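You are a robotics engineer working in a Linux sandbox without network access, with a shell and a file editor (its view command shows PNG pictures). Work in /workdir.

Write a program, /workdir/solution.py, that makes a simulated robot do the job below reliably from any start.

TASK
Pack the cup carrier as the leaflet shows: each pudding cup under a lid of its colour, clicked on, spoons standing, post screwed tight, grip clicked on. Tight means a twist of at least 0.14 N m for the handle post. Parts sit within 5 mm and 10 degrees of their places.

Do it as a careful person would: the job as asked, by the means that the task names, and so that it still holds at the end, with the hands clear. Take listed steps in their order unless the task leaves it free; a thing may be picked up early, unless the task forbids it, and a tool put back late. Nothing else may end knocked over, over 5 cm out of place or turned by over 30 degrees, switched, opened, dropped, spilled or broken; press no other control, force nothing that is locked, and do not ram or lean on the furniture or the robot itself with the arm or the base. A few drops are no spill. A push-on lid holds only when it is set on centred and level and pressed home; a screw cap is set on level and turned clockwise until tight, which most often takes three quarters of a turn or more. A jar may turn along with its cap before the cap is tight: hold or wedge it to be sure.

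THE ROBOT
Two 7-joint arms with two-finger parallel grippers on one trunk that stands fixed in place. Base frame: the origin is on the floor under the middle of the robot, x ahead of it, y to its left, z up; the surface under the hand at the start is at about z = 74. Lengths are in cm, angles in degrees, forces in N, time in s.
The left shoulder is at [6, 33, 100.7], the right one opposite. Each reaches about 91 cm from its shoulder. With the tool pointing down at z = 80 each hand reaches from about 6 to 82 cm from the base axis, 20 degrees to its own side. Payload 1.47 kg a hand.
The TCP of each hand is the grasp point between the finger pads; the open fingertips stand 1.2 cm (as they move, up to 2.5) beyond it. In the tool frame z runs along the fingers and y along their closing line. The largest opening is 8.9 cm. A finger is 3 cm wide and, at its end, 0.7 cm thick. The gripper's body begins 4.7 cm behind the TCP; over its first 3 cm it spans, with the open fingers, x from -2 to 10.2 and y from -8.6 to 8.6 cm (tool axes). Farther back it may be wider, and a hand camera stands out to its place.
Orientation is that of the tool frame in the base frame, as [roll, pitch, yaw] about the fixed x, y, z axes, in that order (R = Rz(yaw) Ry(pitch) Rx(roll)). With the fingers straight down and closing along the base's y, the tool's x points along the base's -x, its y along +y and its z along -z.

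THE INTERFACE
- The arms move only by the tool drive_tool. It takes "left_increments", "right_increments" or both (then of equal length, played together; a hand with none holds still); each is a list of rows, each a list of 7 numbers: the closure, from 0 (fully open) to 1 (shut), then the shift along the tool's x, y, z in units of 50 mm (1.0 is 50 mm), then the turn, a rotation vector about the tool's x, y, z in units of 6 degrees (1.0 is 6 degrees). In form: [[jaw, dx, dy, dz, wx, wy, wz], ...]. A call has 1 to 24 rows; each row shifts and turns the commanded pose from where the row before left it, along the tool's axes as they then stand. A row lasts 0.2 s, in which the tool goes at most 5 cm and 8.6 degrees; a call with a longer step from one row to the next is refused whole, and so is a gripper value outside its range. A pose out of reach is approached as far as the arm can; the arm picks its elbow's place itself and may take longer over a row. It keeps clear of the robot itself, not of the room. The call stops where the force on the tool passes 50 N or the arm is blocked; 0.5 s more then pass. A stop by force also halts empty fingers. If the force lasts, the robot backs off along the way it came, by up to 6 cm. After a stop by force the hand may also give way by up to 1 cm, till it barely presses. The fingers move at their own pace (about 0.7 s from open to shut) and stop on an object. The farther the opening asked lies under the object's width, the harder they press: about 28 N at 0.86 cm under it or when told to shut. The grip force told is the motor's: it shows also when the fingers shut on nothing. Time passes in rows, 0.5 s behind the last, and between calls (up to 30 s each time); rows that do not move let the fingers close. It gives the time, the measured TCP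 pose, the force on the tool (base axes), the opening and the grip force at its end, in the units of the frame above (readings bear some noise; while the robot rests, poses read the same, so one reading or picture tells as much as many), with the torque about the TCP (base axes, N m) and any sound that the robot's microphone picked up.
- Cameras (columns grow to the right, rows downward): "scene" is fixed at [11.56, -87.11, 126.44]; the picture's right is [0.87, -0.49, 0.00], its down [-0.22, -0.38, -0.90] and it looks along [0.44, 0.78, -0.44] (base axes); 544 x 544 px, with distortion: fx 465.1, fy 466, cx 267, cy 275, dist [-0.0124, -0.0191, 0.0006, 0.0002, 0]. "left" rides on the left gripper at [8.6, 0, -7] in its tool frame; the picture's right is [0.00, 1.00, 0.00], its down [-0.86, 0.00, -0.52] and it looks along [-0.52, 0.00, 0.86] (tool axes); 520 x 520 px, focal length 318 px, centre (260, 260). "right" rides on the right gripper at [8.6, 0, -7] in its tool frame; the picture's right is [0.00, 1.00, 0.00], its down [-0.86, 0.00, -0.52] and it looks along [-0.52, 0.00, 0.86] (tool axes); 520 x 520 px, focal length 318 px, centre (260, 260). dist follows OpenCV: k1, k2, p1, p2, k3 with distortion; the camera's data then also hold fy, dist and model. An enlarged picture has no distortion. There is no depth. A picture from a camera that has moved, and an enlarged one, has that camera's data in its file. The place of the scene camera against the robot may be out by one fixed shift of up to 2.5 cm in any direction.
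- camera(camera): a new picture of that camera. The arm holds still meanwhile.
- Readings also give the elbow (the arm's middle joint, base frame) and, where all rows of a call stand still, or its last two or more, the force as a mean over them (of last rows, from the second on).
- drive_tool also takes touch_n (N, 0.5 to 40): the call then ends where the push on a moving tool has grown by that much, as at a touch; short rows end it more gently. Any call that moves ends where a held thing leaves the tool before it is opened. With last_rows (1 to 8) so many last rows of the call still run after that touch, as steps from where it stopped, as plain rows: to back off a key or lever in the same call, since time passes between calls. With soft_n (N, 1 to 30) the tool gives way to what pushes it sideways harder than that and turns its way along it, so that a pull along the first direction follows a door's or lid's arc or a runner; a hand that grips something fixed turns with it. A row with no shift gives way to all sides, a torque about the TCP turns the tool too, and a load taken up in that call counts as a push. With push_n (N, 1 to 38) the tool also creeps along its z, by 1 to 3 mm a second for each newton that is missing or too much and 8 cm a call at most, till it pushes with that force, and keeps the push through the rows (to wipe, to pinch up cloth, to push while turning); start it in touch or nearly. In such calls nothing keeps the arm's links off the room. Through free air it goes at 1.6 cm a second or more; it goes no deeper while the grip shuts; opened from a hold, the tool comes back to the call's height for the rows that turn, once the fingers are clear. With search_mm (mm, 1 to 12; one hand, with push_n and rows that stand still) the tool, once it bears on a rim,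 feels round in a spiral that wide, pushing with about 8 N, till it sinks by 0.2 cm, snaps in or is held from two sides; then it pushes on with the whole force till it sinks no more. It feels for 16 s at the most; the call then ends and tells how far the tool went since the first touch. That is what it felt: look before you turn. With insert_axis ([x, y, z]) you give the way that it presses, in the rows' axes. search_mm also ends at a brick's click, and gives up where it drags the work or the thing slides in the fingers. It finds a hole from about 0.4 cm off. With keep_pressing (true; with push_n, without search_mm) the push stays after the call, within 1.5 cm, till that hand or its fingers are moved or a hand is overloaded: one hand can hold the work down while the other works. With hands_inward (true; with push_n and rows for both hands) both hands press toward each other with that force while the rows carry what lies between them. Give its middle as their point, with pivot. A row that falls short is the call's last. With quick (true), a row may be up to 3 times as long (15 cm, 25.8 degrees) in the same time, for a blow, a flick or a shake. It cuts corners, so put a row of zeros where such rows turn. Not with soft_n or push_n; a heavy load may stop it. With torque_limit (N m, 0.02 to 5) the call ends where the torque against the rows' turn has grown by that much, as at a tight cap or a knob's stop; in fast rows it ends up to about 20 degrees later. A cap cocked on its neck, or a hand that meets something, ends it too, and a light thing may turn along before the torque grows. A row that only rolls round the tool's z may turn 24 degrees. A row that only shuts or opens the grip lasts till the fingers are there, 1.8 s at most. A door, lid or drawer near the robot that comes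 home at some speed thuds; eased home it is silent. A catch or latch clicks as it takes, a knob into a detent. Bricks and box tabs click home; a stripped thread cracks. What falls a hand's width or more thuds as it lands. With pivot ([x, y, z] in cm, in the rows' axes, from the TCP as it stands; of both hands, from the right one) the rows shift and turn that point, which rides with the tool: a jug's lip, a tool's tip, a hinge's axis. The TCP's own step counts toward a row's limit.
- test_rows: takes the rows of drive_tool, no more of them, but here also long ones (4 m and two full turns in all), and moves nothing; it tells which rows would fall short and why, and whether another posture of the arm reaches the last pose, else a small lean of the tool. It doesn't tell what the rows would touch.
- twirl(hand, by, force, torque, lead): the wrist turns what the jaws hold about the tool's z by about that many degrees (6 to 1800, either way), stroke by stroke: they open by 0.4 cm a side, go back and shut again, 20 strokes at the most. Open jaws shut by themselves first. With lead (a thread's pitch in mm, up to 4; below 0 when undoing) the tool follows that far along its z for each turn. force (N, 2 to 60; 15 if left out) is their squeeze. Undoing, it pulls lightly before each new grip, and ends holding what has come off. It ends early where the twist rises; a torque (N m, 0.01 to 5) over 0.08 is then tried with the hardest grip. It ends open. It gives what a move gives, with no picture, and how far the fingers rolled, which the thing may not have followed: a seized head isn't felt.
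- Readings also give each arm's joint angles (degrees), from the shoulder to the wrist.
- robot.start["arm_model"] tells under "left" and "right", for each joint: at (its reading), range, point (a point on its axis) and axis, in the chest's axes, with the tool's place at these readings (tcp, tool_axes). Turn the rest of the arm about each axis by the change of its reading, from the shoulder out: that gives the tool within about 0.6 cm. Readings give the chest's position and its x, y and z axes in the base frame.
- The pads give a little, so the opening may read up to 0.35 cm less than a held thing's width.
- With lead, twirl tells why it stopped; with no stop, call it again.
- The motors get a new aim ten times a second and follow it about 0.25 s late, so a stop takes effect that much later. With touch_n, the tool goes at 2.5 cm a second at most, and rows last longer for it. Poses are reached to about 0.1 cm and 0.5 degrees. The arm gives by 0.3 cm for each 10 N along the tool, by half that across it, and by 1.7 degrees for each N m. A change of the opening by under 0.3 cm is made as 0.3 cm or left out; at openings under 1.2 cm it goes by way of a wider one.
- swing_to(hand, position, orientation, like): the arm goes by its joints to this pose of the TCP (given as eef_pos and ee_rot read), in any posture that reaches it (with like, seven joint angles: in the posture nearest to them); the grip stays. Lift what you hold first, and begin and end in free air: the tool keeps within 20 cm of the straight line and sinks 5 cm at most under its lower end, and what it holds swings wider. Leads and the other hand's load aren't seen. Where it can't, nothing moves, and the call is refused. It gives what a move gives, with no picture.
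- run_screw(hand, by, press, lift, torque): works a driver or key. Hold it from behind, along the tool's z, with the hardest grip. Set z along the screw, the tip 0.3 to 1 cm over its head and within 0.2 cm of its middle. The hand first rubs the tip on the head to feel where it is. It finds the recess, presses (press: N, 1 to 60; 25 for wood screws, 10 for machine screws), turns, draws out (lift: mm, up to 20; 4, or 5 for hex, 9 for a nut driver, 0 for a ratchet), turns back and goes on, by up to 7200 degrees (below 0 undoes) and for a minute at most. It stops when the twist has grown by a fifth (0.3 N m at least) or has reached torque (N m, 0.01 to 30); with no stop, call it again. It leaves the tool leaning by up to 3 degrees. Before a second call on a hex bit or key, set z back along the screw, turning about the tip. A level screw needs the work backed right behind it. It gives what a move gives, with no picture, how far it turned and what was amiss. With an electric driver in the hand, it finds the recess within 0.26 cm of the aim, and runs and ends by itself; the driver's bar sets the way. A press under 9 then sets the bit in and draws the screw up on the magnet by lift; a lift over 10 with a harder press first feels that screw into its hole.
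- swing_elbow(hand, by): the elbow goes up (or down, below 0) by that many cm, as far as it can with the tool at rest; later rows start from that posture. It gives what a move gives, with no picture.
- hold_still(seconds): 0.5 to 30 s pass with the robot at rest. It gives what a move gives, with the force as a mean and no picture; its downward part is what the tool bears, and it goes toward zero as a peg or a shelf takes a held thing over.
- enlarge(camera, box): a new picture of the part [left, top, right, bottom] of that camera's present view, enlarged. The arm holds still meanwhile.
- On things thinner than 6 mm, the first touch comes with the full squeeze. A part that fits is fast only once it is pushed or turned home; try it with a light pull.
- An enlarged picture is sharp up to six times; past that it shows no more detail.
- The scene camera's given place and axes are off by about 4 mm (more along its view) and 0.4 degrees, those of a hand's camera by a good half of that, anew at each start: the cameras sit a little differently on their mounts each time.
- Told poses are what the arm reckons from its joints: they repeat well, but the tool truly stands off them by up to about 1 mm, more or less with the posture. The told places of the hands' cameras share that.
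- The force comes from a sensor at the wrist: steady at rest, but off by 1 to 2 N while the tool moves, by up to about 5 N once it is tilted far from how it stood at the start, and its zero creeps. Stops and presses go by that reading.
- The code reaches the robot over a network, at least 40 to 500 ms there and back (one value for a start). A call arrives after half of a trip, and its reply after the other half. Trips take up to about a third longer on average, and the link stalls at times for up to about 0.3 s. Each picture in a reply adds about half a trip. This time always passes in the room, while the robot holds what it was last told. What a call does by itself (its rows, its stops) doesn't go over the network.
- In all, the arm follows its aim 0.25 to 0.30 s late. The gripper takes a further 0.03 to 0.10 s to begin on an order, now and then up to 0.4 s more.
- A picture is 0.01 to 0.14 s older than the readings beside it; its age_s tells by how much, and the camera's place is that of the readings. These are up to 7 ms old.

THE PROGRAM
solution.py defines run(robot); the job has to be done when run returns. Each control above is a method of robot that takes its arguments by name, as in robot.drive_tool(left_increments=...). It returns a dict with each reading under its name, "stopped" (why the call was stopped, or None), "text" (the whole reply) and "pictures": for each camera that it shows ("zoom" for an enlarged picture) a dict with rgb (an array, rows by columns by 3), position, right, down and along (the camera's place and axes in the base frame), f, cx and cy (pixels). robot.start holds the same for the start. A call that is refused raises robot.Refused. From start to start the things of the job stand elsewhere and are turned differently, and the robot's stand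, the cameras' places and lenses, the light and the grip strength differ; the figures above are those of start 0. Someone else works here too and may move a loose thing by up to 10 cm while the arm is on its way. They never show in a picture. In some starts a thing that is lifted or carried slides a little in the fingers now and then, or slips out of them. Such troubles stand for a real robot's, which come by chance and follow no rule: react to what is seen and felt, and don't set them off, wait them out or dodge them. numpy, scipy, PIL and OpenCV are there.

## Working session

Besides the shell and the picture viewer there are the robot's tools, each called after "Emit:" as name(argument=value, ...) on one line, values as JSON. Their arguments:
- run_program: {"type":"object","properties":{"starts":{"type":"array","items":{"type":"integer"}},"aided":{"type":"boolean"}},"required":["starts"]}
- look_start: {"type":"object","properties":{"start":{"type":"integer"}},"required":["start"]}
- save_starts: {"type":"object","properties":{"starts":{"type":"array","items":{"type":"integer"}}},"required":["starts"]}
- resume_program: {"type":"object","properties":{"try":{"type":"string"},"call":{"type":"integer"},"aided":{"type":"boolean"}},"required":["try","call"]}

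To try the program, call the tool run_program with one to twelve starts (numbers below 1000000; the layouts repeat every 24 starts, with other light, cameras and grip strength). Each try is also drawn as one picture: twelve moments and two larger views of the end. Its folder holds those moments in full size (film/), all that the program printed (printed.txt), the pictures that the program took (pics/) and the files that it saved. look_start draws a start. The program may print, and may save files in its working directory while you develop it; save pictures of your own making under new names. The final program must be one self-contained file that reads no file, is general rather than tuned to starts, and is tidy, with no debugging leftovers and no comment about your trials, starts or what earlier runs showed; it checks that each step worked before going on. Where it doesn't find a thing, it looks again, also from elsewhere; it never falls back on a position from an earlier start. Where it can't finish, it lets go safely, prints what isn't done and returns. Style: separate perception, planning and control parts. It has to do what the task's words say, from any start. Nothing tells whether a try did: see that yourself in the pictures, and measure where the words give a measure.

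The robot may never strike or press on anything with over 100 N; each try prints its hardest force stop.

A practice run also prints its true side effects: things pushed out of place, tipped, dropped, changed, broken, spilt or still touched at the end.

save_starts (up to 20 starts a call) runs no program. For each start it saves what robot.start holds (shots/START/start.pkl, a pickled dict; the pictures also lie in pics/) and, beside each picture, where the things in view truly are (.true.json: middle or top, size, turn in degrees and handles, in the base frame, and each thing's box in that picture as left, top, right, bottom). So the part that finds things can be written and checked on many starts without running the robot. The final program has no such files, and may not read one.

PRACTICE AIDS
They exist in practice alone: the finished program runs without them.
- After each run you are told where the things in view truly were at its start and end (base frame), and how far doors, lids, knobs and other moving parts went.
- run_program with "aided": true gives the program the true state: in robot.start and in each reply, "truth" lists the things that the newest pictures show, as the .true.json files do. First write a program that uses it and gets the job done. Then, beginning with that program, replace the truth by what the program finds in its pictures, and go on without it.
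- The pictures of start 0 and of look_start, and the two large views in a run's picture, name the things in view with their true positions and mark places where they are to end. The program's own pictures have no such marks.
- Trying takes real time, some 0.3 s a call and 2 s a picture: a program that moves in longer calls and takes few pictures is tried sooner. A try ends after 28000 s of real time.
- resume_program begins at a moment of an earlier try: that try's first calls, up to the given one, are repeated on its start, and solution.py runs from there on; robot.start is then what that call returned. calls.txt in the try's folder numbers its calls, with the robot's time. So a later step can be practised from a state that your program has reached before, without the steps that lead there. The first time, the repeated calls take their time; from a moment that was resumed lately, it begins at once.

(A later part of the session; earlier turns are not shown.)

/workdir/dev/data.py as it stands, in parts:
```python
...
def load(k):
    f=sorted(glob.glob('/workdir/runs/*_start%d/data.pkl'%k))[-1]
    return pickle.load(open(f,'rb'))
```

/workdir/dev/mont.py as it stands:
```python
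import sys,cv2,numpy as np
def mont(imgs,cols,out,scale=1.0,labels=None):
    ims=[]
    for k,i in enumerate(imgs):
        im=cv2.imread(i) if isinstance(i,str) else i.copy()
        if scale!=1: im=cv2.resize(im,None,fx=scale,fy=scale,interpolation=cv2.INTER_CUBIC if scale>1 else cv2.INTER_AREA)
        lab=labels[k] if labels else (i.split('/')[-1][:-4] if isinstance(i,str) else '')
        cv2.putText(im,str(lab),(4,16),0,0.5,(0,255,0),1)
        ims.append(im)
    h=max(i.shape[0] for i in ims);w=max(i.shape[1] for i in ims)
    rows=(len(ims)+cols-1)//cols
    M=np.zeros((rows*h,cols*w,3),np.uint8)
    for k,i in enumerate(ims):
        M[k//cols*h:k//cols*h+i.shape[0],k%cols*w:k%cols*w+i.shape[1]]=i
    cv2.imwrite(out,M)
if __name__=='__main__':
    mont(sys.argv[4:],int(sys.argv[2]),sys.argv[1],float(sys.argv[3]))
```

```bash
cd /workdir/dev; cat src/40_views.py src/41_models.py
```

```text
# ======================================================================================
# Perception: pictures, outlines and pose fitting
# ======================================================================================

# Mixes of red, green and blue in which a thing stands out from the grey around it.
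TINTS = {"pink": (1.0, -0.9, -0.1), "yellow": (0.55, 0.45, -1.0), "brown": (1.0, -0.45, -0.55),
         "teal": (-1.0, 0.6, 0.4), "black": (-0.2, -0.2, -0.2), "white": (0.2, 0.2, 0.2)}


class Camera:
    """What is learnt about how a hand's camera really sits on its mount."""

    SPREAD = (0.22, 0.22, 0.4, 0.3, 0.3, 0.3)

    def __init__(self):
        self.correction = Pose()

    def set_error(self, error):
        self.correction = Pose(error[:3], turn(error[3:]))


class View:
    """One picture of a hand's camera."""

    def __init__(self, picture, camera, tool, opening):
        axes = np.stack([picture["right"], picture["down"], picture["along"]], 1)
        self.told = Pose(picture["position"], Rotation.from_matrix(axes).as_matrix())
        self.camera, self.tool, self.opening = camera, tool, opening
        self.f, self.centre = picture["f"], np.array([picture["cx"], picture["cy"]]) - 0.5
        self.raw = np.asarray(picture["rgb"])
        self.size = np.array(self.raw.shape[1::-1])
        self.channels = {}

    @property
    def pose(self):
        return self.told @ self.camera.correction

    def project(self, points):
        local = self.pose.inverse()(points)
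        return self.centre + self.f * local[..., :2] / np.maximum(local[..., 2:], 0.5)

    def on_level(self, pixel, height):
        """Where the ray through a pixel meets a level plane."""
        pose = self.pose
        ray = pose.R @ np.append((np.asarray(pixel) - self.centre) / self.f, 1.0)
        return pose.p + ray * (height - pose.p[2]) / min(ray[2], -0.05)

    def paint(self, image, corners, value):
        hull = cv2.convexHull(np.round(self.project(corners) * 8).astype(np.int32))
        cv2.fillConvexPoly(image, hull, value, shift=3)

    def silhouette(self, shape, pose):
        image = np.zeros(self.raw.shape[:2], np.uint8)
        for solid in shape.solids:
            self.paint(image, pose(solid), 1)
        return image > 0

    @cached_property
    def free(self):
        """Pixels that are neither on the picture's border nor behind the hand itself."""
        image = np.ones(self.raw.shape[:2], np.uint8)
        for corners in box_corners(*hand_boxes(self.opening))[:9]:
            self.paint(image, self.tool(corners), 0)
        return cv2.erode(image, np.ones((5, 5)), borderValue=0) > 0

    def shows(self, pixels):
        u, v = np.moveaxis(np.clip(np.round(pixels), 0, self.size - 1).astype(int), -1, 0)
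        return self.free[v, u]

    @cached_property
    def rgb(self):
        """The picture with the colour cast of its greys taken out and their brightness set to 100."""
        pixels = self.raw[self.free][::7].astype(np.float32) + 2
        light = pixels.mean(1)
        pixels = pixels[(light > np.percentile(light, 15)) & (light <= np.percentile(light, 75))]
        cast = np.median(pixels / pixels.mean(1, keepdims=True), axis=0)
        return (self.raw + np.float32(2)) / cast * np.float32(100 / np.median(pixels))

    def channel(self, tint):
        """A one-channel picture in which things of this colour are bright."""
        if tint not in self.channels:
            self.channels[tint] = self.rgb @ np.float32(TINTS[tint])
        return self.channels[tint]

    @cached_property
    def masks(self):
        """For each colour of part, the pixels that have it."""
        red, green, blue = np.moveaxis(cv2.GaussianBlur(self.rgb, (0, 0), 0.8), 2, 0)
        light = (red + green + blue) / 3
        a, b = (red - green) / light, ((red + green) / 2 - blue) / light
        hue, depth = np.degrees(np.arctan2(b, a)), np.hypot(a, b)
        around = cv2.medianBlur(np.clip(light, 0, 255).astype(np.uint8), 91)
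        masks = {"pink": (hue > -10) & (hue <= 31) & (depth > 0.17) & (light > 45),
                 "brown": (hue > 31) & (hue <= 55) & (depth > 0.28) & (light < 125),
                 "yellow": (hue > 58) & (hue <= 112) & (depth > 0.29),
                 "teal": (np.abs(wrap(hue - 199)) < 20) & (depth > 0.25),
                 "black": (light < 0.7 * around) & (light < 85) & (depth < 0.25)}
        return {colour: mask & self.free for colour, mask in masks.items()}

    def sample(self, image, pixels):
        pixels = pixels.astype(np.float32)
        return cv2.remap(image, pixels[..., 0], pixels[..., 1], cv2.INTER_LINEAR, borderMode=cv2.BORDER_REPLICATE)

    def depth(self, things):
        """For each pixel, roughly how far off the nearest of these (shape, pose) pairs is."""
        eye = self.pose.p
        solids = [pose(solid) for shape, pose in things for solid in shape.solids]
        solids = [(np.linalg.norm(s.mean(0) - eye), s) for s in solids
                  if ((s - eye) @ self.pose.axis).min() > 1 and np.ptp(s, axis=0).max() < 15]
        image = np.full(self.raw.shape[:2], 1e3, np.float32)
        for distance, solid in sorted(solids, key=lambda pair: -pair[0]):
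            self.paint(image, solid, float(distance))
        return cv2.erode(image, np.ones((5, 5)))


def outline(shape, pose, view, inner=False, spacing=3.0):
    """Points on a shape's outline, in its own frame, and the outline's normals in the picture."""
    points, normals, hulls = [], [], []
    for solid in shape.solids:
        pixels = view.project(pose(solid))
        loop = cv2.convexHull(pixels.astype(np.float32), returnPoints=False)[:, 0]
        ahead = np.roll(loop, -1)
        sides = pixels[ahead] - pixels[loop]
        lengths = np.linalg.norm(sides, axis=1) + 1e-9
        ends = np.cumsum(lengths)
        count = int(np.clip(ends[-1] / spacing, 8, 360 / spacing))
        along = (np.arange(count) + 0.5) * ends[-1] / count
        side = np.searchsorted(ends, along)
        rest = ((ends[side] - along) / lengths[side])[:, None]
        outward = sides[:, ::-1] * (1, -1) / lengths[:, None]
        points.append(solid[loop[side]] * rest + solid[ahead[side]] * (1 - rest))
        normals.append(outward[side])
        hulls.append((outward, (outward * pixels[loop]).sum(1)))
    eye = pose.inverse()(view.pose.p)[2]
    nearness = [-abs(solid[:, 2].mean() - eye) for solid in shape.solids]
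    for i, own in enumerate(points):
        pixels, shown = view.project(pose(own)), np.ones(len(own), bool)
        for j, (outward, offsets) in enumerate(hulls):
            if j != i and (not inner or nearness[j] > nearness[i]):
                shown &= (pixels @ outward.T - offsets).max(1) > (0.7 if nearness[j] > nearness[i] else 0.0)
        points[i], normals[i] = own[shown], normals[i][shown]
    return np.concatenate(points), np.concatenate(normals)


def find_edges(view, tint, pixels, normals, reach):
    """Offset along each normal to the clearest edge within reach, and that edge's contrast."""
    steps = np.arange(-reach - 2.5, reach + 2.6, 0.5)
    line = pixels[:, None] + steps[:, None] * normals[:, None]
    across = normals[:, None, ::-1] * (1, -1)

    def slope(name):
        profile = sum(view.sample(view.channel(name), line + k * across) for k in (-1, 0, 1)) / 3
        return -2 * gaussian_filter1d(profile, 1.6, axis=1, order=1)

    contrast = np.abs(slope("white")) if tint is None else slope(tint)
    if tint not in (None, "white", "black"):
        contrast = np.where(contrast > 0, np.hypot(contrast, np.minimum(np.abs(slope("white")), 2 * contrast)), 0)
    weighted = np.where(np.abs(steps) <= reach, contrast * np.exp(-0.7 * (steps / reach) ** 2), -np.inf)
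    weighted[:, 1:-1][(contrast[:, 1:-1] < contrast[:, :-2]) | (contrast[:, 1:-1] < contrast[:, 2:])] = -np.inf
    best, rows = weighted.argmax(1).clip(1, len(steps) - 2), np.arange(len(pixels))
    before, peak, after = (contrast[rows, best + k] for k in (-1, 0, 1))
    shift = np.clip((after - before) / (2 * np.maximum(2 * peak - before - after, 1e-6)), -0.5, 0.5)
    return steps[best] + 0.5 * shift, np.where(np.isfinite(weighted[rows, best]), peak, 0.0)


class Model:
    """How a thing looks: its shape, its colour if it has one, and how deep it stands in a holder."""

    def __init__(self, shape, tint, sunk=-1.0):
        self.shape, self.tint, self.sunk = shape, tint, sunk

    def edges(self, pose, view):
        points, normals = outline(self.shape, pose, view, inner=self.tint is None)
        return points[points[:, 2] > self.sunk], normals[points[:, 2] > self.sunk]


class Evidence:
    """Some views of a thing, less whatever known things hide in them."""

    def __init__(self, model, views, others=()):
        self.model = model
        self.views, self.others, self.depths = views, others, {}

    def visible(self, view, points):
        """Which of these points a view shows."""
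        pixels = view.project(points)
        shown = view.shows(pixels)
        if self.others and shown.any():
            if view not in self.depths:
                self.depths[view] = view.depth(self.others)
            u, v = np.round(pixels[shown]).astype(int).T
            shown[shown] = self.depths[view][v, u] > np.linalg.norm(points[shown] - view.pose.p, axis=1)
        return shown

    def colour_share(self, pose):
        """How much of the thing's place in the views has its colour."""
        points = self.model.shape.surface
        points = pose(points[points[:, 2] > self.model.sunk] * (0.8, 0.8, 1.0))
        hits = [view.masks[self.model.tint][tuple(np.round(view.project(points[self.visible(view, points)]))
                                                  .astype(int).T[::-1])] for view in self.views]
        return np.concatenate(hits + [[False]]).mean()

    def measure(self, pose, reach):
        """For each view: the visible outline points, their normals, and the edges found near them."""
        for view in self.views:
            middle = view.pose.inverse()(pose(self.model.shape.middle))
            if middle[2] < 4 or np.abs(middle[:2]).max() - self.model.shape.radius > 0.85 * middle[2]:
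                continue
            points, normals = self.model.edges(pose, view)
            points = pose(points)
            pixels, shown = view.project(points), self.visible(view, points)
            if shown.sum() >= 6:
                offsets, contrast = find_edges(view, self.model.tint, pixels[shown], normals[shown], reach)
                yield view, points[shown], normals[shown], offsets, contrast

    def match(self, pose, tolerance=1.2):
        """The share of the visible outline that lies on an edge, and the number of points seen."""
        hits = [(np.abs(offsets) < tolerance) & (contrast > 1.5)
                for *_, offsets, contrast in self.measure(pose, 3.0)]
        hits = np.concatenate(hits) if hits else np.zeros(0)
        return (hits.mean() if len(hits) else 0.0), len(hits)

    def fit(self, guess, spread, reaches=(10, 6, 4, 2.5, 2), axes=np.eye(3), pivot=None):
        """The pose near a guess that puts the outline on the edges.

        The spread tells how far the guess may be off: three shifts along the axes, three turns about them.
        """
        pivot = guess(self.model.shape.middle) if pivot is None else pivot
        firmness, state, pose = np.maximum(spread, 1e-4) ** -2.0, np.zeros(6), guess
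        for reach in reaches:
            rows, gaps, weights = [], [], []
            for view, points, normals, offsets, contrast in self.measure(pose, reach):
                local = view.pose.inverse()(points)
                slant = (normals * local[:, :2]).sum(1) / local[:, 2]
                push = np.column_stack([normals, -slant]) * view.f / local[:, 2:] @ view.pose.R.T @ axes
                lever = (points - pivot) @ axes - state[:3]
                rows.append(np.hstack([push, np.radians(np.cross(lever, push))]))
                gaps.append(offsets)
                weights.append(np.clip(contrast / 4 - 0.25, 0, 1) * 4 * min(1.0, 60 / len(offsets)))
            if not rows:
                break
            rows, gaps, weights = np.vstack(rows), np.concatenate(gaps), np.concatenate(weights)
            step = np.zeros(6)
            for scale in np.geomspace(reach, max(reach / 5, 0.5), 5):
                trust = weights / (1 + ((gaps - rows @ step) / scale) ** 2) / max(1.0, reach / 2.5) ** 2
                step = np.linalg.solve(rows.T * trust @ rows + np.diag(firmness),
                                       rows.T @ (trust * gaps) - firmness * state)
            state += step
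            pose = guess.turned(axes @ state[3:], pivot).moved(axes @ state[:3])
        return pose


class DrawnModel(Model):
    """A thing known by fixed edges: points on them, and directions from their bright to their dark side."""

    def __init__(self, shape, lines):
        super().__init__(shape, "white")
        self.points, self.tangents, self.darker = (np.concatenate(column) for column in zip(*lines))

    def edges(self, pose, view):
        pixels = view.project(pose(self.points))
        normals = (view.project(pose(self.points + 0.01 * self.tangents)) - pixels)[:, ::-1] * (1, -1)
        side = ((view.project(pose(self.points + 0.01 * self.darker)) - pixels) * normals).sum(1)
        return self.points, normals * (np.sign(side) / (np.linalg.norm(normals, axis=1) + 1e-9))[:, None]


def circle_line(at, height, radius, count, bright_inside):
    outward = lathe((1.0, 0.0), sides=count)
    return np.array([*at, height]) + radius * outward, np.cross(Z, outward), outward * (1 if bright_inside else -1)


def straight_line(a, b, darker, count):
    return np.linspace(a, b, count), np.tile(unit(np.subtract(b, a)), (count, 1)), np.tile(darker, (count, 1))


def carrier_model():
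    lines = [circle_line(at, RING_TOP, radius, 28, outer)
             for at in RINGS for radius, outer in ((2.69, True), (2.29, False))]
    lines += [circle_line(at, SOCKET_TOP - depth, radius, 12, outer)
              for at in SOCKETS for radius, depth, outer in ((0.85, 0.0, True), (0.47, 0.15, False))]
    corner = np.append(PLATE_HALF, PLATE_TOP - 0.1)
    for s in (1, -1):
        lines.append(straight_line(corner * (s, -0.9, 1), corner * (s, 0.9, 1), s * X, 20))
        lines.append(straight_line(corner * (-0.9, s, 1), corner * (0.9, s, 1), s * Y, 14))
    return DrawnModel(CARRIER, lines)


def scan(model, views, turns, low, high, height, step, count=4, points_used=140):
    """The poses on a level grid at which a model's outline best follows the edges in some views."""
    xs, ys = np.arange(low[0], high[0], step), np.arange(low[1], high[1], step)
    votes, seen = np.zeros((2, len(turns), len(xs), len(ys)))
    tile = max(1, round(9.0 / step))
    for view in views:
        blur = max(0.8, 0.45 * step * view.f / (view.pose.p[2] - height))
        image = cv2.GaussianBlur(np.log(view.channel("white")), (0, 0), blur)
        slope = np.stack([cv2.Sobel(image, -1, 1, 0), cv2.Sobel(image, -1, 0, 1)], 2) * blur / 8
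        slope /= np.linalg.norm(slope, axis=2, keepdims=True) + 0.02
        field = np.dstack([slope, np.ones_like(image)]) * view.free[..., None]
        for (k, R), i, j in itertools.product(enumerate(turns), range(0, len(xs), tile), range(0, len(ys), tile)):
            cell = k, slice(i, i + tile), slice(j, j + tile)
            places = np.stack(np.meshgrid(xs[cell[1]], ys[cell[2]], [height], indexing="ij"), -1)[:, :, 0]
            middle = Pose(places.mean((0, 1)), R)
            if np.abs(view.project(middle.p) - view.centre).max() > view.size[0]:
                continue
            points, normals = model.edges(middle, view)
            keep = slice(None, None, 1 + len(points) // points_used)
            found = view.sample(field, view.project(places.reshape(-1, 1, 3) + points[keep] @ R.T))
            agreement = -(found[..., :2] * normals[keep]).sum(2)
            if model.tint is None:
                agreement = np.abs(agreement) - np.abs((found[..., 1::-1] * (1, -1) * normals[keep]).sum(2))
            votes[cell] += agreement.mean(1).reshape(places.shape[:2])
            seen[cell] += found[..., 2].mean(1).reshape(places.shape[:2])
    score = votes / (seen + 0.7)
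    peaks = np.argwhere(score >= maximum_filter(score, (3, 7, 7)))
    peaks = sorted(peaks, key=lambda peak: -score[tuple(peak)])[:count]
    return [Pose((xs[i], ys[j], height), turns[k]) for k, i, j in peaks]


CARRIER_MODEL = carrier_model()


def calibrate(views, carrier):
    """Learns the cameras' mounts from views of the carrier at its known height; gives the carrier's pose."""
    marks, sightings = CARRIER_MODEL.points[::5], []
    for view in views:
        evidence = Evidence(CARRIER_MODEL, [view])
        pose = evidence.fit(carrier, (1, 1, 1, 1, 1, 2), (14, 12, 9, 6, 4, 3, 2, 2))
        share, count = evidence.match(pose)
        if share > 0.55 and count > 200:
            pixels = view.project(pose(marks))
            sightings.append((view, marks[view.shows(pixels)], pixels[view.shows(pixels)]))
    cameras = list(dict.fromkeys(view.camera for view, *_ in sightings))

    def apply(state):
        for camera, error in zip(cameras, state[3:].reshape(-1, 6)):
            camera.set_error(error)
        return carrier.turned(state[2] * Z).moved(flat(state))

    def misfit(state):
        pose = apply(state)
        gaps = [(view.project(pose(shown)) - pixels).ravel() * 0.3 for view, shown, pixels in sightings]
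        return np.concatenate(gaps + [state[:3] * 0.1] + list(state[3:].reshape(-1, 6) / Camera.SPREAD))

    return apply(least_squares(misfit, np.zeros(3 + 6 * len(cameras))).x)
```

```bash
cd /workdir/dev; cat src/50_scene.py; cat lib.py t4.py
```

```text
# ======================================================================================
# Perception: the scene
# ======================================================================================


class Part:
    """One of the things to be packed."""

    def __init__(self, kind, colour, pose, standing):
        self.kind, self.shape, self.colour, self.pose = kind, kind.shape, colour, pose
        self.standing = standing  # upright on something level
        self.label_votes = np.zeros(72)
        self.seat = None  # its pose in the carrier's frame, once it is packed

    def __str__(self):
        return f"{self.colour} {self.kind.name}" if self.colour in FLAVOURS else self.kind.name

    @property
    def middle(self):
        return self.pose(self.shape.middle)

    @property
    def model(self):
        return Model(self.shape, self.colour, 2.8 if self.standing and self.kind is SPOONS else -1.0)

    def spread(self, shift):
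        """How far its pose may be off, along and about its own axes, if it may have shifted that much."""
        spin = min(20.0, 15 * shift) if self.kind in (SPOONS, GRIPS) else 0.0
        if self.standing:
            lean = 2.0 if self.kind is SPOONS else 0.0
            return shift, shift, 0.0, lean, lean, spin
        return shift, shift, shift, 10 * shift, 10 * shift, spin


class Scene:
    """All that is known of the table."""

    def __init__(self, carrier):
        self.carrier = self.board = carrier
        self.board_low, self.board_high = np.append(-PLATE_HALF, -BOARD_THICKNESS), np.append(PLATE_HALF, 0.0)
        self.leaflet = None
        self.pattern = None
        self.holders, self.rack = [], []
        self.parts = []

    @property
    def board_level(self):
        return self.board.p[2]

    @property
    def table_level(self):
        return self.board.p[2] - BOARD_THICKNESS

    def move_carrier(self, pose):
        self.carrier = pose
        for part in self.parts:
            if part.seat is not None:
                part.pose = pose @ part.seat

    def things(self, but=None):
        """Every known thing but one, as (shape, pose)."""
        things = [(CARRIER, self.carrier)] + [(HOLDER, pose) for pose in self.holders]
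        things += [(LEAFLET, self.leaflet)] if self.leaflet else []
        return things + [(part.shape, part.pose) for part in self.parts if part is not but]

    def inside_board(self, point):
        """How far inside the board's outline a point lies."""
        local = self.board.inverse()(point)
        return min((local - self.board_low)[:2].min(), (self.board_high - local)[:2].min())

    def floor(self, point):
        """The height at which a part would stand there, or None where it would tip off the board."""
        if (np.abs(self.carrier.inverse()(point)[:2]) < PLATE_HALF).all():
            return self.board_level + PLATE_TOP
        inside = self.inside_board(point)
        return self.board_level if inside > -0.3 else self.table_level if inside < -1.9 else None


def find_carrier(views, level):
    """The carrier's pose from views straight down, or None."""
    spots = np.array([view.on_level(view.centre, level) for view in views])
    evidence, found = Evidence(CARRIER_MODEL, views), []
    for guess in scan(CARRIER_MODEL, views, [turn(yaw * Z) for yaw in range(-28, 29, 4)],
                      spots.min(0) - 16, spots.max(0) + 16, level, 0.6, 2):
        pose = evidence.fit(guess, (1, 1, 1.5, 0, 0, 3), (5, 4, 3, 2))
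        share, count = evidence.match(pose, 2.0)
        if share > 0.5 and count > 250:
            found.append((share, pose))
    return max(found, key=lambda pair: pair[0])[1] if found else None


def track_carrier(scene, views, held=None):
    """The carrier's pose as these views show it, or None if it is not about where it was."""
    evidence = Evidence(CARRIER_MODEL, views, scene.things()[1:])
    pose = evidence.fit(scene.carrier, (0.3, 0.3, 0.05, 0, 0, 1.0), (8, 5, 3, 2, 2))
    share, count = evidence.match(pose, 1.5)
    return pose if share > 0.45 and count > 50 else None


def find_board(scene, views):
    """Sets the board's extent: on each side, the first long straight edge outside the carrier."""
    for axis, side in itertools.product((0, 1), (1, -1)):
        offsets = np.arange(PLATE_HALF[axis] + 1.5, (26.0, 56.0)[axis], 0.08)
        grid = np.zeros((len(offsets), 120, 3))
        grid[..., axis] = side * offsets[:, None]
        grid[..., 1 - axis] = np.linspace(-1, 1, 120) * (30.0, 12.0)[axis]
        slopes, counts = np.zeros((2, len(offsets), 120))
        for view in views:
            pixels = view.project(scene.board(grid))
            light = np.log(view.sample(view.channel("white"), pixels))
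            slopes += np.abs(gaussian_filter1d(light, 1.5, axis=0, order=1)) * view.shows(pixels)
            counts += view.shows(pixels)
        strength = np.percentile(slopes / np.maximum(counts, 1), 35, axis=1)
        strength /= np.median(strength[strength > 0])
        least = max(2.8, (0.05, 0.5)[axis] * strength.max())
        peaks = (strength >= maximum_filter(strength, 13)) & (strength >= min(least, strength.max()))
        (scene.board_high if side > 0 else scene.board_low)[axis] = side * offsets[peaks.argmax()]


def find_leaflet(scene, views):
    """The leaflet's pose, or None."""
    half = LEAFLET.corners[:, 1].max() * Y
    model = DrawnModel(LEAFLET, [straight_line(0.97 * half, -0.97 * half, -Z, 50),
                                 straight_line(half + Z, half + 12 * Z, Y, 30),
                                 straight_line(Z - half, 12 * Z - half, -Y, 30)])
    turns = [turn(yaw * Z) @ turn(LEAFLET_LEAN * Y) for yaw in range(-20, 21, 2)]
    evidence, centre = Evidence(model, views), scene.carrier.p
    poses = [evidence.fit(guess, (1.5, 1.5, 0.3, 0, 1.0, 3), (8, 5, 3, 2), pivot=guess.p)
             for guess in scan(model, views, turns, centre + (13, -22, 0), centre + (29, 22, 0),
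                               scene.table_level + LEAFLET_FOOT, 0.8, 3)]
    best = max(poses, key=lambda pose: evidence.match(pose, 1.5)[0])
    return best if evidence.match(best, 1.5)[0] > 0.55 else None


def read_pattern(scene, views):
    """The colour for each ring as the leaflet's view from above shows it, or None."""
    pattern, patch = [], lathe((0.3, 0), (0.55, 0), sides=12)[:, ::-1]
    for disc in LEAFLET_DISCS:
        votes = dict.fromkeys(FLAVOURS, 0)
        for view in views:
            pixels = view.project(scene.leaflet(disc + patch))
            if view.shows(pixels).all():
                red, green, blue = np.median(view.sample(view.rgb, pixels[None])[0], axis=0)
                hue = bearing((red - green, (red + green) / 2 - blue))
                if red > 1.2 * blue:
                    votes["pink" if hue < 33 else "brown" if hue < 57 else "yellow"] += 1
        pattern.append(max(votes, key=votes.get) if any(votes.values()) else None)
    return pattern if all(pattern) else None


def refine(part, evidence, shift, reaches):
    """Fits a part's pose to the views; gives how well they bear it out, from 0 to 1."""
    axes = upright(part.pose.p, part.pose.yaw).R if part.standing else part.pose.R
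    part.pose = evidence.fit(part.pose, part.spread(shift), reaches, axes, part.pose.p if part.standing else None)
    share, count = evidence.match(part.pose, 1.5)
    share *= min(1.0, count / 30)
    return share * min(1.0, evidence.colour_share(part.pose) / 0.5) if part.colour else share


def best_cover(shape, turns, places, views, masks):
    """Of all these turns and places of a shape's bulk, the pose that lies most on the masks, and by how much."""
    points, bulk = shape.surface[::max(1, len(shape.surface) // 60)], shape.surface.mean(0)
    cloud = (places[:, None, None] + (points - bulk) @ turns.transpose(0, 2, 1)).reshape(-1, len(points), 3)
    cover = seen = 0.0
    for view, mask in zip(views, masks):
        pixels = view.project(cloud)
        cover, seen = cover + view.sample(mask, pixels).mean(1), seen + view.shows(pixels).mean(1)
    score = cover / (seen + 0.2)
    place, R = divmod(score.argmax(), len(turns))
    return Pose(places[place] - turns[R] @ bulk, turns[R]), score.max()


def explain_blob(scene, colour, view, pixel, views):
    """The part that best accounts for a patch of colour, and how well; a standing one is tried first."""
    spot = view.on_level(pixel, scene.board_level + 3)
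    views = [other for other in views if np.abs(other.project(spot) - other.centre).max() < 0.6 * other.size[0]]
    masks = [cv2.GaussianBlur(other.masks[colour].astype(np.float32), (0, 0), 1.5) for other in views]
    sight = Evidence(None, views, scene.things())
    best = (0.0, None)
    for standing, kind in itertools.product((True, False), KINDS_OF_COLOUR[colour]):
        if not standing and best[0] > 0.9:
            break
        heights = scene.table_level + kind.shape.surface[:, 2].min() + np.arange(0.5, 11.0, 0.6)
        for rest in [np.eye(3)] + ([] if standing else kind.rests):
            yaws = [0] if abs(rest[2, 2]) > 0.99 and kind in (CUPS, LIDS) else range(0, 360, 12)
            guess, cover = best_cover(kind.shape, np.array([turn(yaw * Z) @ rest for yaw in yaws]),
                                      np.array([view.on_level(pixel, height) for height in heights]), views, masks)
            floor = scene.floor(guess.p)
            if cover < 0.25 or standing and floor is None:
                continue
            if standing:
                bulk = kind.shape.surface[:, 2].mean() + (1.8 if kind is SPOONS else 0.0)
                guess = Pose(view.on_level(pixel, floor + bulk) - bulk * Z, guess.R)
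            part = Part(kind, colour, guess, standing)
            sight.model = part.model
            share = refine(part, sight, 1.0, (10, 8, 6, 4, 3, 2))
            share += 0.12 if standing else -0.1 * (part.pose.tilt > 120)
            possible = scene.floor(part.pose.p) == floor if standing else (
                kind.shape.lowest(part.pose) > scene.table_level - 0.7)
            if possible and share > best[0]:
                best = (share, part)
    return best


def find_parts(scene, views):
    """Adds to the scene the coloured parts that these views show and that it doesn't hold yet."""
    known = [np.zeros(view.free.shape, bool) for view in views]

    def account_for(shape, pose):
        for image, view in zip(known, views):
            image |= cv2.dilate(view.silhouette(shape, pose).astype(np.uint8), np.ones((5, 5))) > 0

    for thing in scene.things()[1:]:
        account_for(*thing)
    for colour, kinds in KINDS_OF_COLOUR.items():
        tried = [~view.masks[colour] for view in views]
        while True:
            blobs = []
            for i, view in enumerate(views):
                _, labels, stats, centres = cv2.connectedComponentsWithStats((~tried[i] & ~known[i]).astype(np.uint8))
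                for label in np.flatnonzero(stats[1:, cv2.CC_STAT_AREA] > 60) + 1:
                    spot = view.on_level(centres[label], scene.board_level + 2)
                    area = stats[label, cv2.CC_STAT_AREA] * ((view.pose.p[2] - spot[2]) / view.f) ** 2
                    if (1.2 if colour == "teal" else 7.0) < area < 80 and scene.inside_board(spot) > -18:
                        off_centre = np.linalg.norm(centres[label] - view.centre) / view.f
                        blobs.append((off_centre - min(area, 15) / 15, i, labels == label, centres[label]))
            if not blobs:
                break
            _, i, blob, pixel = min(blobs, key=lambda item: item[0])
            tried[i] |= blob
            share, part = explain_blob(scene, colour, views[i], pixel, views)
            if share > 0.6 and not any(overlap(part, other) for other in scene.parts):
                scene.parts.append(part)
                account_for(part.shape, part.pose)
                if part.kind is CUPS:
                    read_label(scene, part, views)


def overlap(a, b):
    """Whether two parts would have to lie inside one another."""
    if np.linalg.norm(a.middle - b.middle) > a.shape.radius + b.shape.radius:
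        return False
    gaps = cKDTree(a.pose(a.shape.surface)).query(b.pose(b.shape.surface))[0]
    return np.mean(gaps < 0.45) > (0.6 if {a.kind.name, b.kind.name} == {"cup", "lid"} and a.seat else 0.15)


def find_post(scene, views):
    """The post, standing or else lying, or None."""
    model = Model(POST, None)
    evidence = Evidence(model, views, scene.things())
    corners = scene.board(np.array([scene.board_low, scene.board_high]))
    lying = [turn(yaw * Z) @ POSTS.rests[0] for yaw in range(0, 360, 12)]
    for turns, lift, step, spread in (([np.eye(3)], 0.0, 0.3, (0.5, 0.5, 0, 0, 0, 0)),
                                      (lying, 0.9, 0.5, (0.7, 0.7, 0.7, 4, 4, 6))):
        guesses = scan(model, views, turns, corners[0], corners[1], scene.board_level + lift, step, 6, 90)
        poses = [evidence.fit(guess, spread, (4, 3, 2, 2)) for guess in guesses]
        shares = [share * min(1.0, count / 120) for share, count in (evidence.match(pose, 1.0) for pose in poses)]
        if max(shares) > 0.45:
            return Part(POSTS, None, poses[np.argmax(shares)], standing=not lift)
    return None


def read_label(scene, cup, views):
    """Gathers where round a cup's wall its white label is; turns the cup's frame so that it is the front."""
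    count, others = len(cup.label_votes), scene.things(but=cup)
    wall = cup.pose(lathe((2.24, 2.55), (2.28, 2.95), (2.32, 3.35), sides=count)).reshape(3, count, 3)
    outward = lathe((1.0, -0.1), sides=count) @ cup.pose.R.T
    for view in views:
        sight = view.pose.p - wall
        distance = np.linalg.norm(sight, axis=2)
        facing = (sight * outward).sum(2) / distance
        pixels = view.project(wall)
        shown = view.shows(pixels) & (facing > 0.15) & (view.sample(view.depth(others), pixels) > distance)
        if not shown.any():
            continue
        tint = view.sample(view.channel(cup.colour), pixels) / view.sample(view.rgb, pixels).mean(2)
        pale = np.clip((0.3 - tint) / 0.15, -1, 1)
        cup.label_votes += (pale * shown * np.minimum(facing, 0.6) * np.minimum(1.0, 25 / distance)).mean(0)
    shift = int(label_scores(cup).argmax()) - count // 2
    cup.pose = cup.pose @ upright((0, 0, 0), shift * 360 / count)
    cup.label_votes = np.roll(cup.label_votes, -shift)


def label_scores(cup):
    """For each direction round a cup, how well a label there agrees with what was seen."""
    return sum(np.roll(cup.label_votes, k) for k in range(-LABEL_HALF_WIDTH, LABEL_HALF_WIDTH + 1))


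def label_is_sure(cup):
    scores = label_scores(cup)
    far = np.abs(np.arange(len(scores)) - len(scores) // 2) > 1
    return scores.max() > scores[far].max() + 0.1
import glob,sys,pickle,time
sys.path.insert(0,'/workdir/dev')
from mont import mont
for _f in sorted(glob.glob('/workdir/dev/src/*.py')): exec(compile(open(_f).read(),_f,'exec'))
np.set_printoptions(suppress=True,precision=2,linewidth=170)
from tools import loadpic
MOUNT=Pose([8.6,0,-7],turn([-24.42,-24.45,87.58]))
def fileview(path,cam,opening=8.89):
    c=loadpic(path); v=View(c,cam,None,opening); v.tool=v.told@MOUNT.inverse(); return v
def dataset(k):
    d=pickle.load(open(sorted(glob.glob('/workdir/runs/*_start%d/data.pkl'%k))[-1],'rb'))
    cams=dict(left=Camera(),right=Camera())
    d['views']=[View(s['pic'],cams[s['side']],Pose(s['p'],s['R']),s['w']) for s in d['shots']]; d['cams']=cams
    return d
def draw(view,items,scale=2,crop=None,free=False):
    im=cv2.resize(view.raw[:,:,::-1],None,fx=scale,fy=scale,interpolation=cv2.INTER_CUBIC)
    if free:
        cs,_=cv2.findContours(cv2.resize(view.free.astype('u1'),None,fx=scale,fy=scale,interpolation=0),1,1); cv2.drawContours(im,cs,-1,(255,128,0),1)
    for m,p in items:
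        if (p.p-view.pose.p)@view.pose.axis<3: continue
        for u,v in view.project(p(m.edges(p,view)[0])):
            if abs(u)+abs(v)<3000: cv2.circle(im,(int(((u+.5)*scale-.5)*16),int(((v+.5)*scale-.5)*16)),11,(0,255,0) if m.tint!='teal' else (0,0,255),-1,16,4)
    if crop is not None:
        P,r=crop; u,v=(view.project(P)*scale).astype(int); r=int(r*scale); im=cv2.copyMakeBorder(im,r,r,r,r,0); u=np.clip(u,0,520*scale);v=np.clip(v,0,520*scale); im=im[v:v+2*r,u:u+2*r]
    return im
def calibrated(k):
    d=dataset(k); c=pickle.load(open('/workdir/dev/calib.pkl','rb'))[k]; d['cams']['left'].set_error(c[2]); d['cams']['right'].set_error(c[3]); d['carrier']=Pose(c[0],c[1])
    T={}
    for s in [d['start']]+d['shots']:
        for t in s.get('truth') or []: T[(t['name'],tuple(np.round(np.array(t['centre'])/2).astype(int)))]=t
    d['truth']=list(T.values()); return d
from lib import *
def survey(k):
    d=calibrated(k); V=d['views']; S=[V[i] for i in (0,1,2,6,7,8)]; sc=Scene(d['carrier']); T=[time.time()]
    find_board(sc,S); sc.leaflet=find_leaflet(sc,S); sc.pattern=read_pattern(sc,S); T.append(time.time())
    find_parts(sc,S); T.append(time.time()); post=find_post(sc,S); T.append(time.time())
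    if post: sc.parts.append(post)
    return d,sc,S,np.diff(T)
if __name__=='__main__':
  ims=[]
  for k in map(int,sys.argv[1:]):
    d,sc,S,T=survey(k); from collections import Counter
    print(k,np.abs(np.r_[sc.board_low[:2],sc.board_high[:2]]-[-17.4,-39.9,15.35,39.9]).max().round(1),''.join(c[0] for c in sc.pattern or []),[sum(p.kind is K for p in sc.parts) for K in (CUPS,LIDS,SPOONS,POSTS,GRIPS)],T.round(),end='')
    errs=[];bad=[];lab=[]
    for t in d['truth']:
        c=[p for p in sc.parts if p.kind.name==t['name'].split()[-1] and p.colour==t['name'].split()[0]]
        p=min(c,key=lambda p:np.linalg.norm(p.middle-t['centre'])) if c else None
        e=np.linalg.norm(p.middle-t['centre']) if p else 99; errs.append(e)
        if e>.35 or abs(p.pose.tilt-t['tilt'])>4: bad.append('%s@%s t%d: e%.1f t%d'%(t['name'].split()[0][0]+t['name'].split()[-1],(np.array(t['centre'][:2])-sc.carrier.p[:2]).round(),t['tilt'],e,p.pose.tilt if p else -1))
        if p and p.kind is CUPS and t['tilt']<3: lab.append('%d%s'%(wrap(p.pose.yaw-t['yaw']-90),'' if label_is_sure(p) else '?'))
    print('    err med %.2f'%np.median(errs),'labels',*lab,'|',*['%s %s t%d'%(p,(p.middle-sc.carrier.p).round(),p.pose.tilt) for p in sc.parts if p.kind is GRIPS or p.kind is POSTS and np.linalg.norm(p.pose.p-sc.carrier([9,-20,0]))>.3]); bad and print('      ',*bad[:5],sep=' ; ')
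```

View /workdir/start0/pics/000_scene.png

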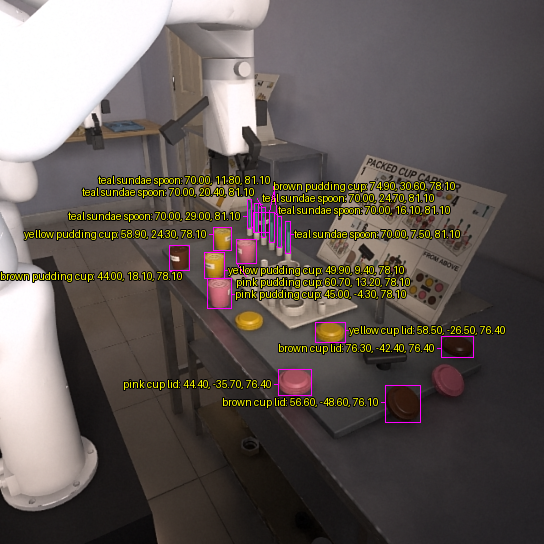

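```bash
cd /workdir/dev; cat xh.py | head -120; cat collect_solution.py | head -90; cat mk.sh; ls /workdir/runs | tail -30; ls /workdir/runs/013_start0
```

```text
import pickle,sys
np.set_printoptions(suppress=True)
class XH:
    def __init__(s,robot,side):
        s.robot=robot;s.side=side;s.arm=Arm(side,ARM0 or robot.start);s.read(robot.start);s.aim=s.pose;s.jaw=max(0,1-s.w/8.89) if s.w<8.8 else 0
        s.mount=Pose([8.6,0,-7],turn([-24.42,-24.45,87.58]))
    def read(s,r):
        s.last=r;s.pose=Pose(r[s.side+'_eef_pos'],Rotation.from_euler('xyz',r[s.side+'_ee_rot'],degrees=True).as_matrix());s.q=r[s.side+'_joint angles'];s.w=r[s.side+'_grip_width'];s.F=np.array(r[s.side+'_contact_force']);s.g=r[s.side+'_finger_force']
    def say(s,tag,r):
        extra=[l for l in r['text'].split('\n') if not l.startswith(('left_','right_','chest','clock','truth','  ','{','[')) and 'joints allow' not in l]
        print(tag,s.side[0],s.pose.p.round(2),'tilt %.1f'%angle_between(s.pose.axis,-Z),'w',s.w,'g',s.g,'F',s.F,'T',r[s.side+'_torque'],'t',r['clock'],'|',' '.join(extra)[:400])
    def rows(s,poses):
        rows=[]
        for u,v in zip([s.aim]+poses,poses):
            d=u.inverse()@v;rows.append([s.jaw,*map(float,d.p/5),*map(float,turn_of(d.R)/6)])
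        return rows
    def go(s,T,open=None,step=4.5,tag='go',quiet=False,**k):
        if open is not None:s.jaw=1-open/8.89
        rows=s.rows(s.arm.sweep(s.aim,T,step,roll=s.arm.roll_sign*s.q[6]))
        for i in range(0,len(rows),24):
            r=s.robot.drive_tool(**{s.side+'_increments':rows[i:i+24]},**k);s.read(r)
            if r['stopped']:break
        if r['stopped'] or np.linalg.norm(s.pose.p-T.p)>1.2: s.aim=s.pose
        else: s.aim=T
        if not quiet or r['stopped']: s.say(tag,r)
        return r
    def by(s,d,**k): return s.go(s.aim.moved(np.array(d,float)),**k)
    def still(s,n=1,open=None,tag='still',**k):
        if open is not None:s.jaw=1-open/8.89
        r=s.robot.drive_tool(**{s.side+'_increments':[[s.jaw,0,0,0,0,0,0]]*n},**k);s.read(r);s.say(tag,r)
        if k: s.aim=Pose(s.pose.p,s.aim.R)
        return r
    def fine(s,T):
        s.go(T,quiet=True)
        for i in range(2):
            e=T.p-s.pose.p
            if np.linalg.norm(e[:2])<.05:break
            s.go(s.aim.moved(e*.8),quiet=True)
    def shot(s): return s.robot.camera(camera=s.side)
    def call(s,name,**k):
        r=getattr(s.robot,name)(hand=s.side,**k);s.read(r);s.aim=s.pose;s.say(name,r);return r
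ARM0=pickle.load(open('/workdir/shots/0/start.pkl','rb'))
def tr(r,name,near=None):
    ts=[t for t in r.get('truth') or [] if name in t['name']]
    if near is not None: ts=sorted(ts,key=lambda t:np.linalg.norm(np.array(t['centre'][:2])-near[:2]))[:1]
    for t in ts: print('   truth',t['name'],t['centre'],t['yaw'],t['tilt'])
    return ts[0] if ts else None

def at(x,y,tipz,w,h=0): return tool_pose([x,y,tipz+fingertip(w)],h)
B=75.6
"""Packs the cup carrier as its leaflet shows: cups, lids, spoons, handle post, grip."""

import itertools
import math
from collections import namedtuple

import cv2
import numpy as np
from scipy.ndimage import gaussian_filter1d
from scipy.spatial.transform import Rotation
# ======================================================================================
# Geometry (centimetres and degrees, in the robot's base frame unless said otherwise)
# ======================================================================================

X, Y, Z = np.eye(3)
POINTING_DOWN = np.diag([1.0, -1.0, -1.0])  # fingers down, hand camera on the far side


def unit(v):
    return v / max(np.linalg.norm(v), 1e-9)


def flat(v):
    return np.array([v[0], v[1], 0.0])


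def wrap(angle):
    return (angle + 180.0) % 360.0 - 180.0


def bearing(v):
    return math.degrees(math.atan2(v[1], v[0]))


def toward(angle):
    return np.array([math.cos(math.radians(angle)), math.sin(math.radians(angle)), 0.0])


def angle_between(a, b):
    return math.degrees(math.acos(np.clip(unit(a) @ unit(b), -1.0, 1.0)))


def turn(vector):
    """Rotation matrix of a rotation vector."""
    return cv2.Rodrigues(np.radians(np.asarray(vector, float)))[0]


def turn_of(matrix):
    """Rotation vector of a rotation matrix."""
    return Rotation.from_matrix(matrix).as_rotvec(degrees=True)


def swing(a, b):
    """Rotation vector of the shortest turn from direction a to direction b."""
    axis = np.cross(a, b)
    if np.linalg.norm(axis) < 1e-9:
        axis = np.cross(a, X if abs(a[0]) < 0.9 else Y)
    return unit(axis) * angle_between(a, b)


class Pose:
    """A rigid transform; calling it maps points."""

    def __init__(self, p=(0.0, 0.0, 0.0), R=None):
        self.p = np.array(p, float)
        self.R = np.eye(3) if R is None else R

    def __matmul__(self, other):
        return Pose(self(other.p), self.R @ other.R)

    def __call__(self, points):
        return np.asarray(points, float) @ self.R.T + self.p

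    def inverse(self):
        return Pose(-self.R.T @ self.p, self.R.T)

    def moved(self, shift):
        return Pose(self.p + shift, self.R)

    def turned(self, vector, pivot=None):
        pivot, R = self.p if pivot is None else pivot, turn(vector)
        return Pose(pivot + R @ (self.p - pivot), R @ self.R)

    @property
    def axis(self):
        return self.R[:, 2]

    @property
    def tilt(self):
        return angle_between(self.axis, Z)
#!/bin/bash
cd /workdir; cat dev/src/00_head.py dev/src/10_geometry.py dev/src/20_robot_model.py dev/xh.py $1 > solution.py
003_start0
004_start0
005_start0
006_start0
007_start1
007_start13
008_start0
008_start1
008_start10
008_start12
008_start13
008_start2
008_start3
008_start4
008_start5
008_start6
008_start7
008_start8
009_start0
010_start0
011_start0
012_start0
013_start0
calls.txt
film
film.png
log.txt
pics
printed.txt
solution.py
```

```bash
cd /workdir/dev; sed -n '/^class XH/,$p' collect_solution.py | tail -75; grep -n "def run" collect_solution.py
```

```text
235:def run(robot):
```

```bash
cd /workdir; ls shots/0 shots/0/pics; python3 - <<'E'
import json,glob
import numpy as np
for k in range(24):
    T={}
    for f in glob.glob(f'shots/{k}/pics/*.true.json'):
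        d=json.load(open(f))
        d=d if isinstance(d,list) else d.get('things',d)
        for t in d: T[(t['name'],tuple(np.round(t['centre'],0)))]=t
    sp=[t['centre'] for t in T.values() if 'spoon' in t['name']]
    cx=sp[0][0]-9; cy=min(s[1] for s in sp)-15.5
    odd=['%s(%.0f,%.0f)t%d y%d'%(t['name'].split()[-1],*t['centre'][:2],t['tilt'],t['yaw']) for t in T.values() if t['tilt']>5 or t['centre'][0]>76 or abs(t['centre'][1])>47]
    print(k,'C',round(cx),round(cy),len(T),*odd)
E
```

```text
shots/0:
pics
start.pkl

shots/0/pics:
000_left.json
000_left.png
000_left.true.json
000_right.json
000_right.png
000_right.true.json
000_scene.json
000_scene.png
000_scene.true.json
0 C 61 -8 16 lid(76,-42)t0 y27 lid(57,-49)t32 y-178
1 C 66 -3 16 cup(86,32)t84 y82
2 C 61 2 16 lid(58,-39)t30 y-155
3 C 66 -8 16 cup(52,37)t84 y12 cup(85,22)t84 y-91 lid(82,-45)t30 y-24
4 C 61 -13 16 lid(45,-52)t14 y156
5 C 61 2 16 cup(81,34)t84 y88 lid(44,-37)t14 y174
6 C 66 -8 16 cup(87,24)t84 y101
7 C 61 -18 16 cup(81,21)t84 y87 lid(73,-59)t32 y108
8 C 66 -8 16 lid(78,-34)t0 y-110 lid(48,-36)t30 y84
9 C 66 -8 16
10 C 66 -3 16 cup(86,35)t84 y-100 lid(48,-11)t31 y-112 lid(73,-44)t27 y-109
11 C 66 -8 16 cup(60,38)t84 y0 lid(80,-36)t0 y-172
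12 C 61 2 16 cup(76,47)t84 y-5 lid(43,-27)t29 y-167
13 C 61 -18 16 cup(81,21)t84 y-93 cup(55,26)t84 y1 lid(77,-46)t32 y179 lid(61,-55)t0 y105 lid(45,-52)t0 y-96
14 C 56 -13 16 lid(54,-49)t0 y-90
15 C 66 -3 16 cup(88,27)t84 y-55
16 C 61 -13 16 cup(82,20)t84 y-93 lid(43,-32)t32 y-114 lid(76,-49)t0 y-5 lid(60,-51)t0 y154
17 C 56 2 16 cup(76,44)t84 y152 lid(41,-38)t28 y135
18 C 61 -13 16 lid(46,-50)t0 y-169 lid(60,-51)t0 y-33
19 C 51 -3 16 cup(71,30)t84 y-104 lid(67,-38)t31 y-66
20 C 61 -3 16 lid(75,-42)t15 y174 lid(43,-27)t31 y-113 lid(43,-41)t28 y-99
21 C 61 -3 16 lid(67,-44)t31 y74
22 C 61 -18 16 lid(75,-55)t0 y-115 lid(45,-56)t13 y15
23 C 61 -3 16 cup(80,36)t84 y84 cup(55,41)t84 y178
```

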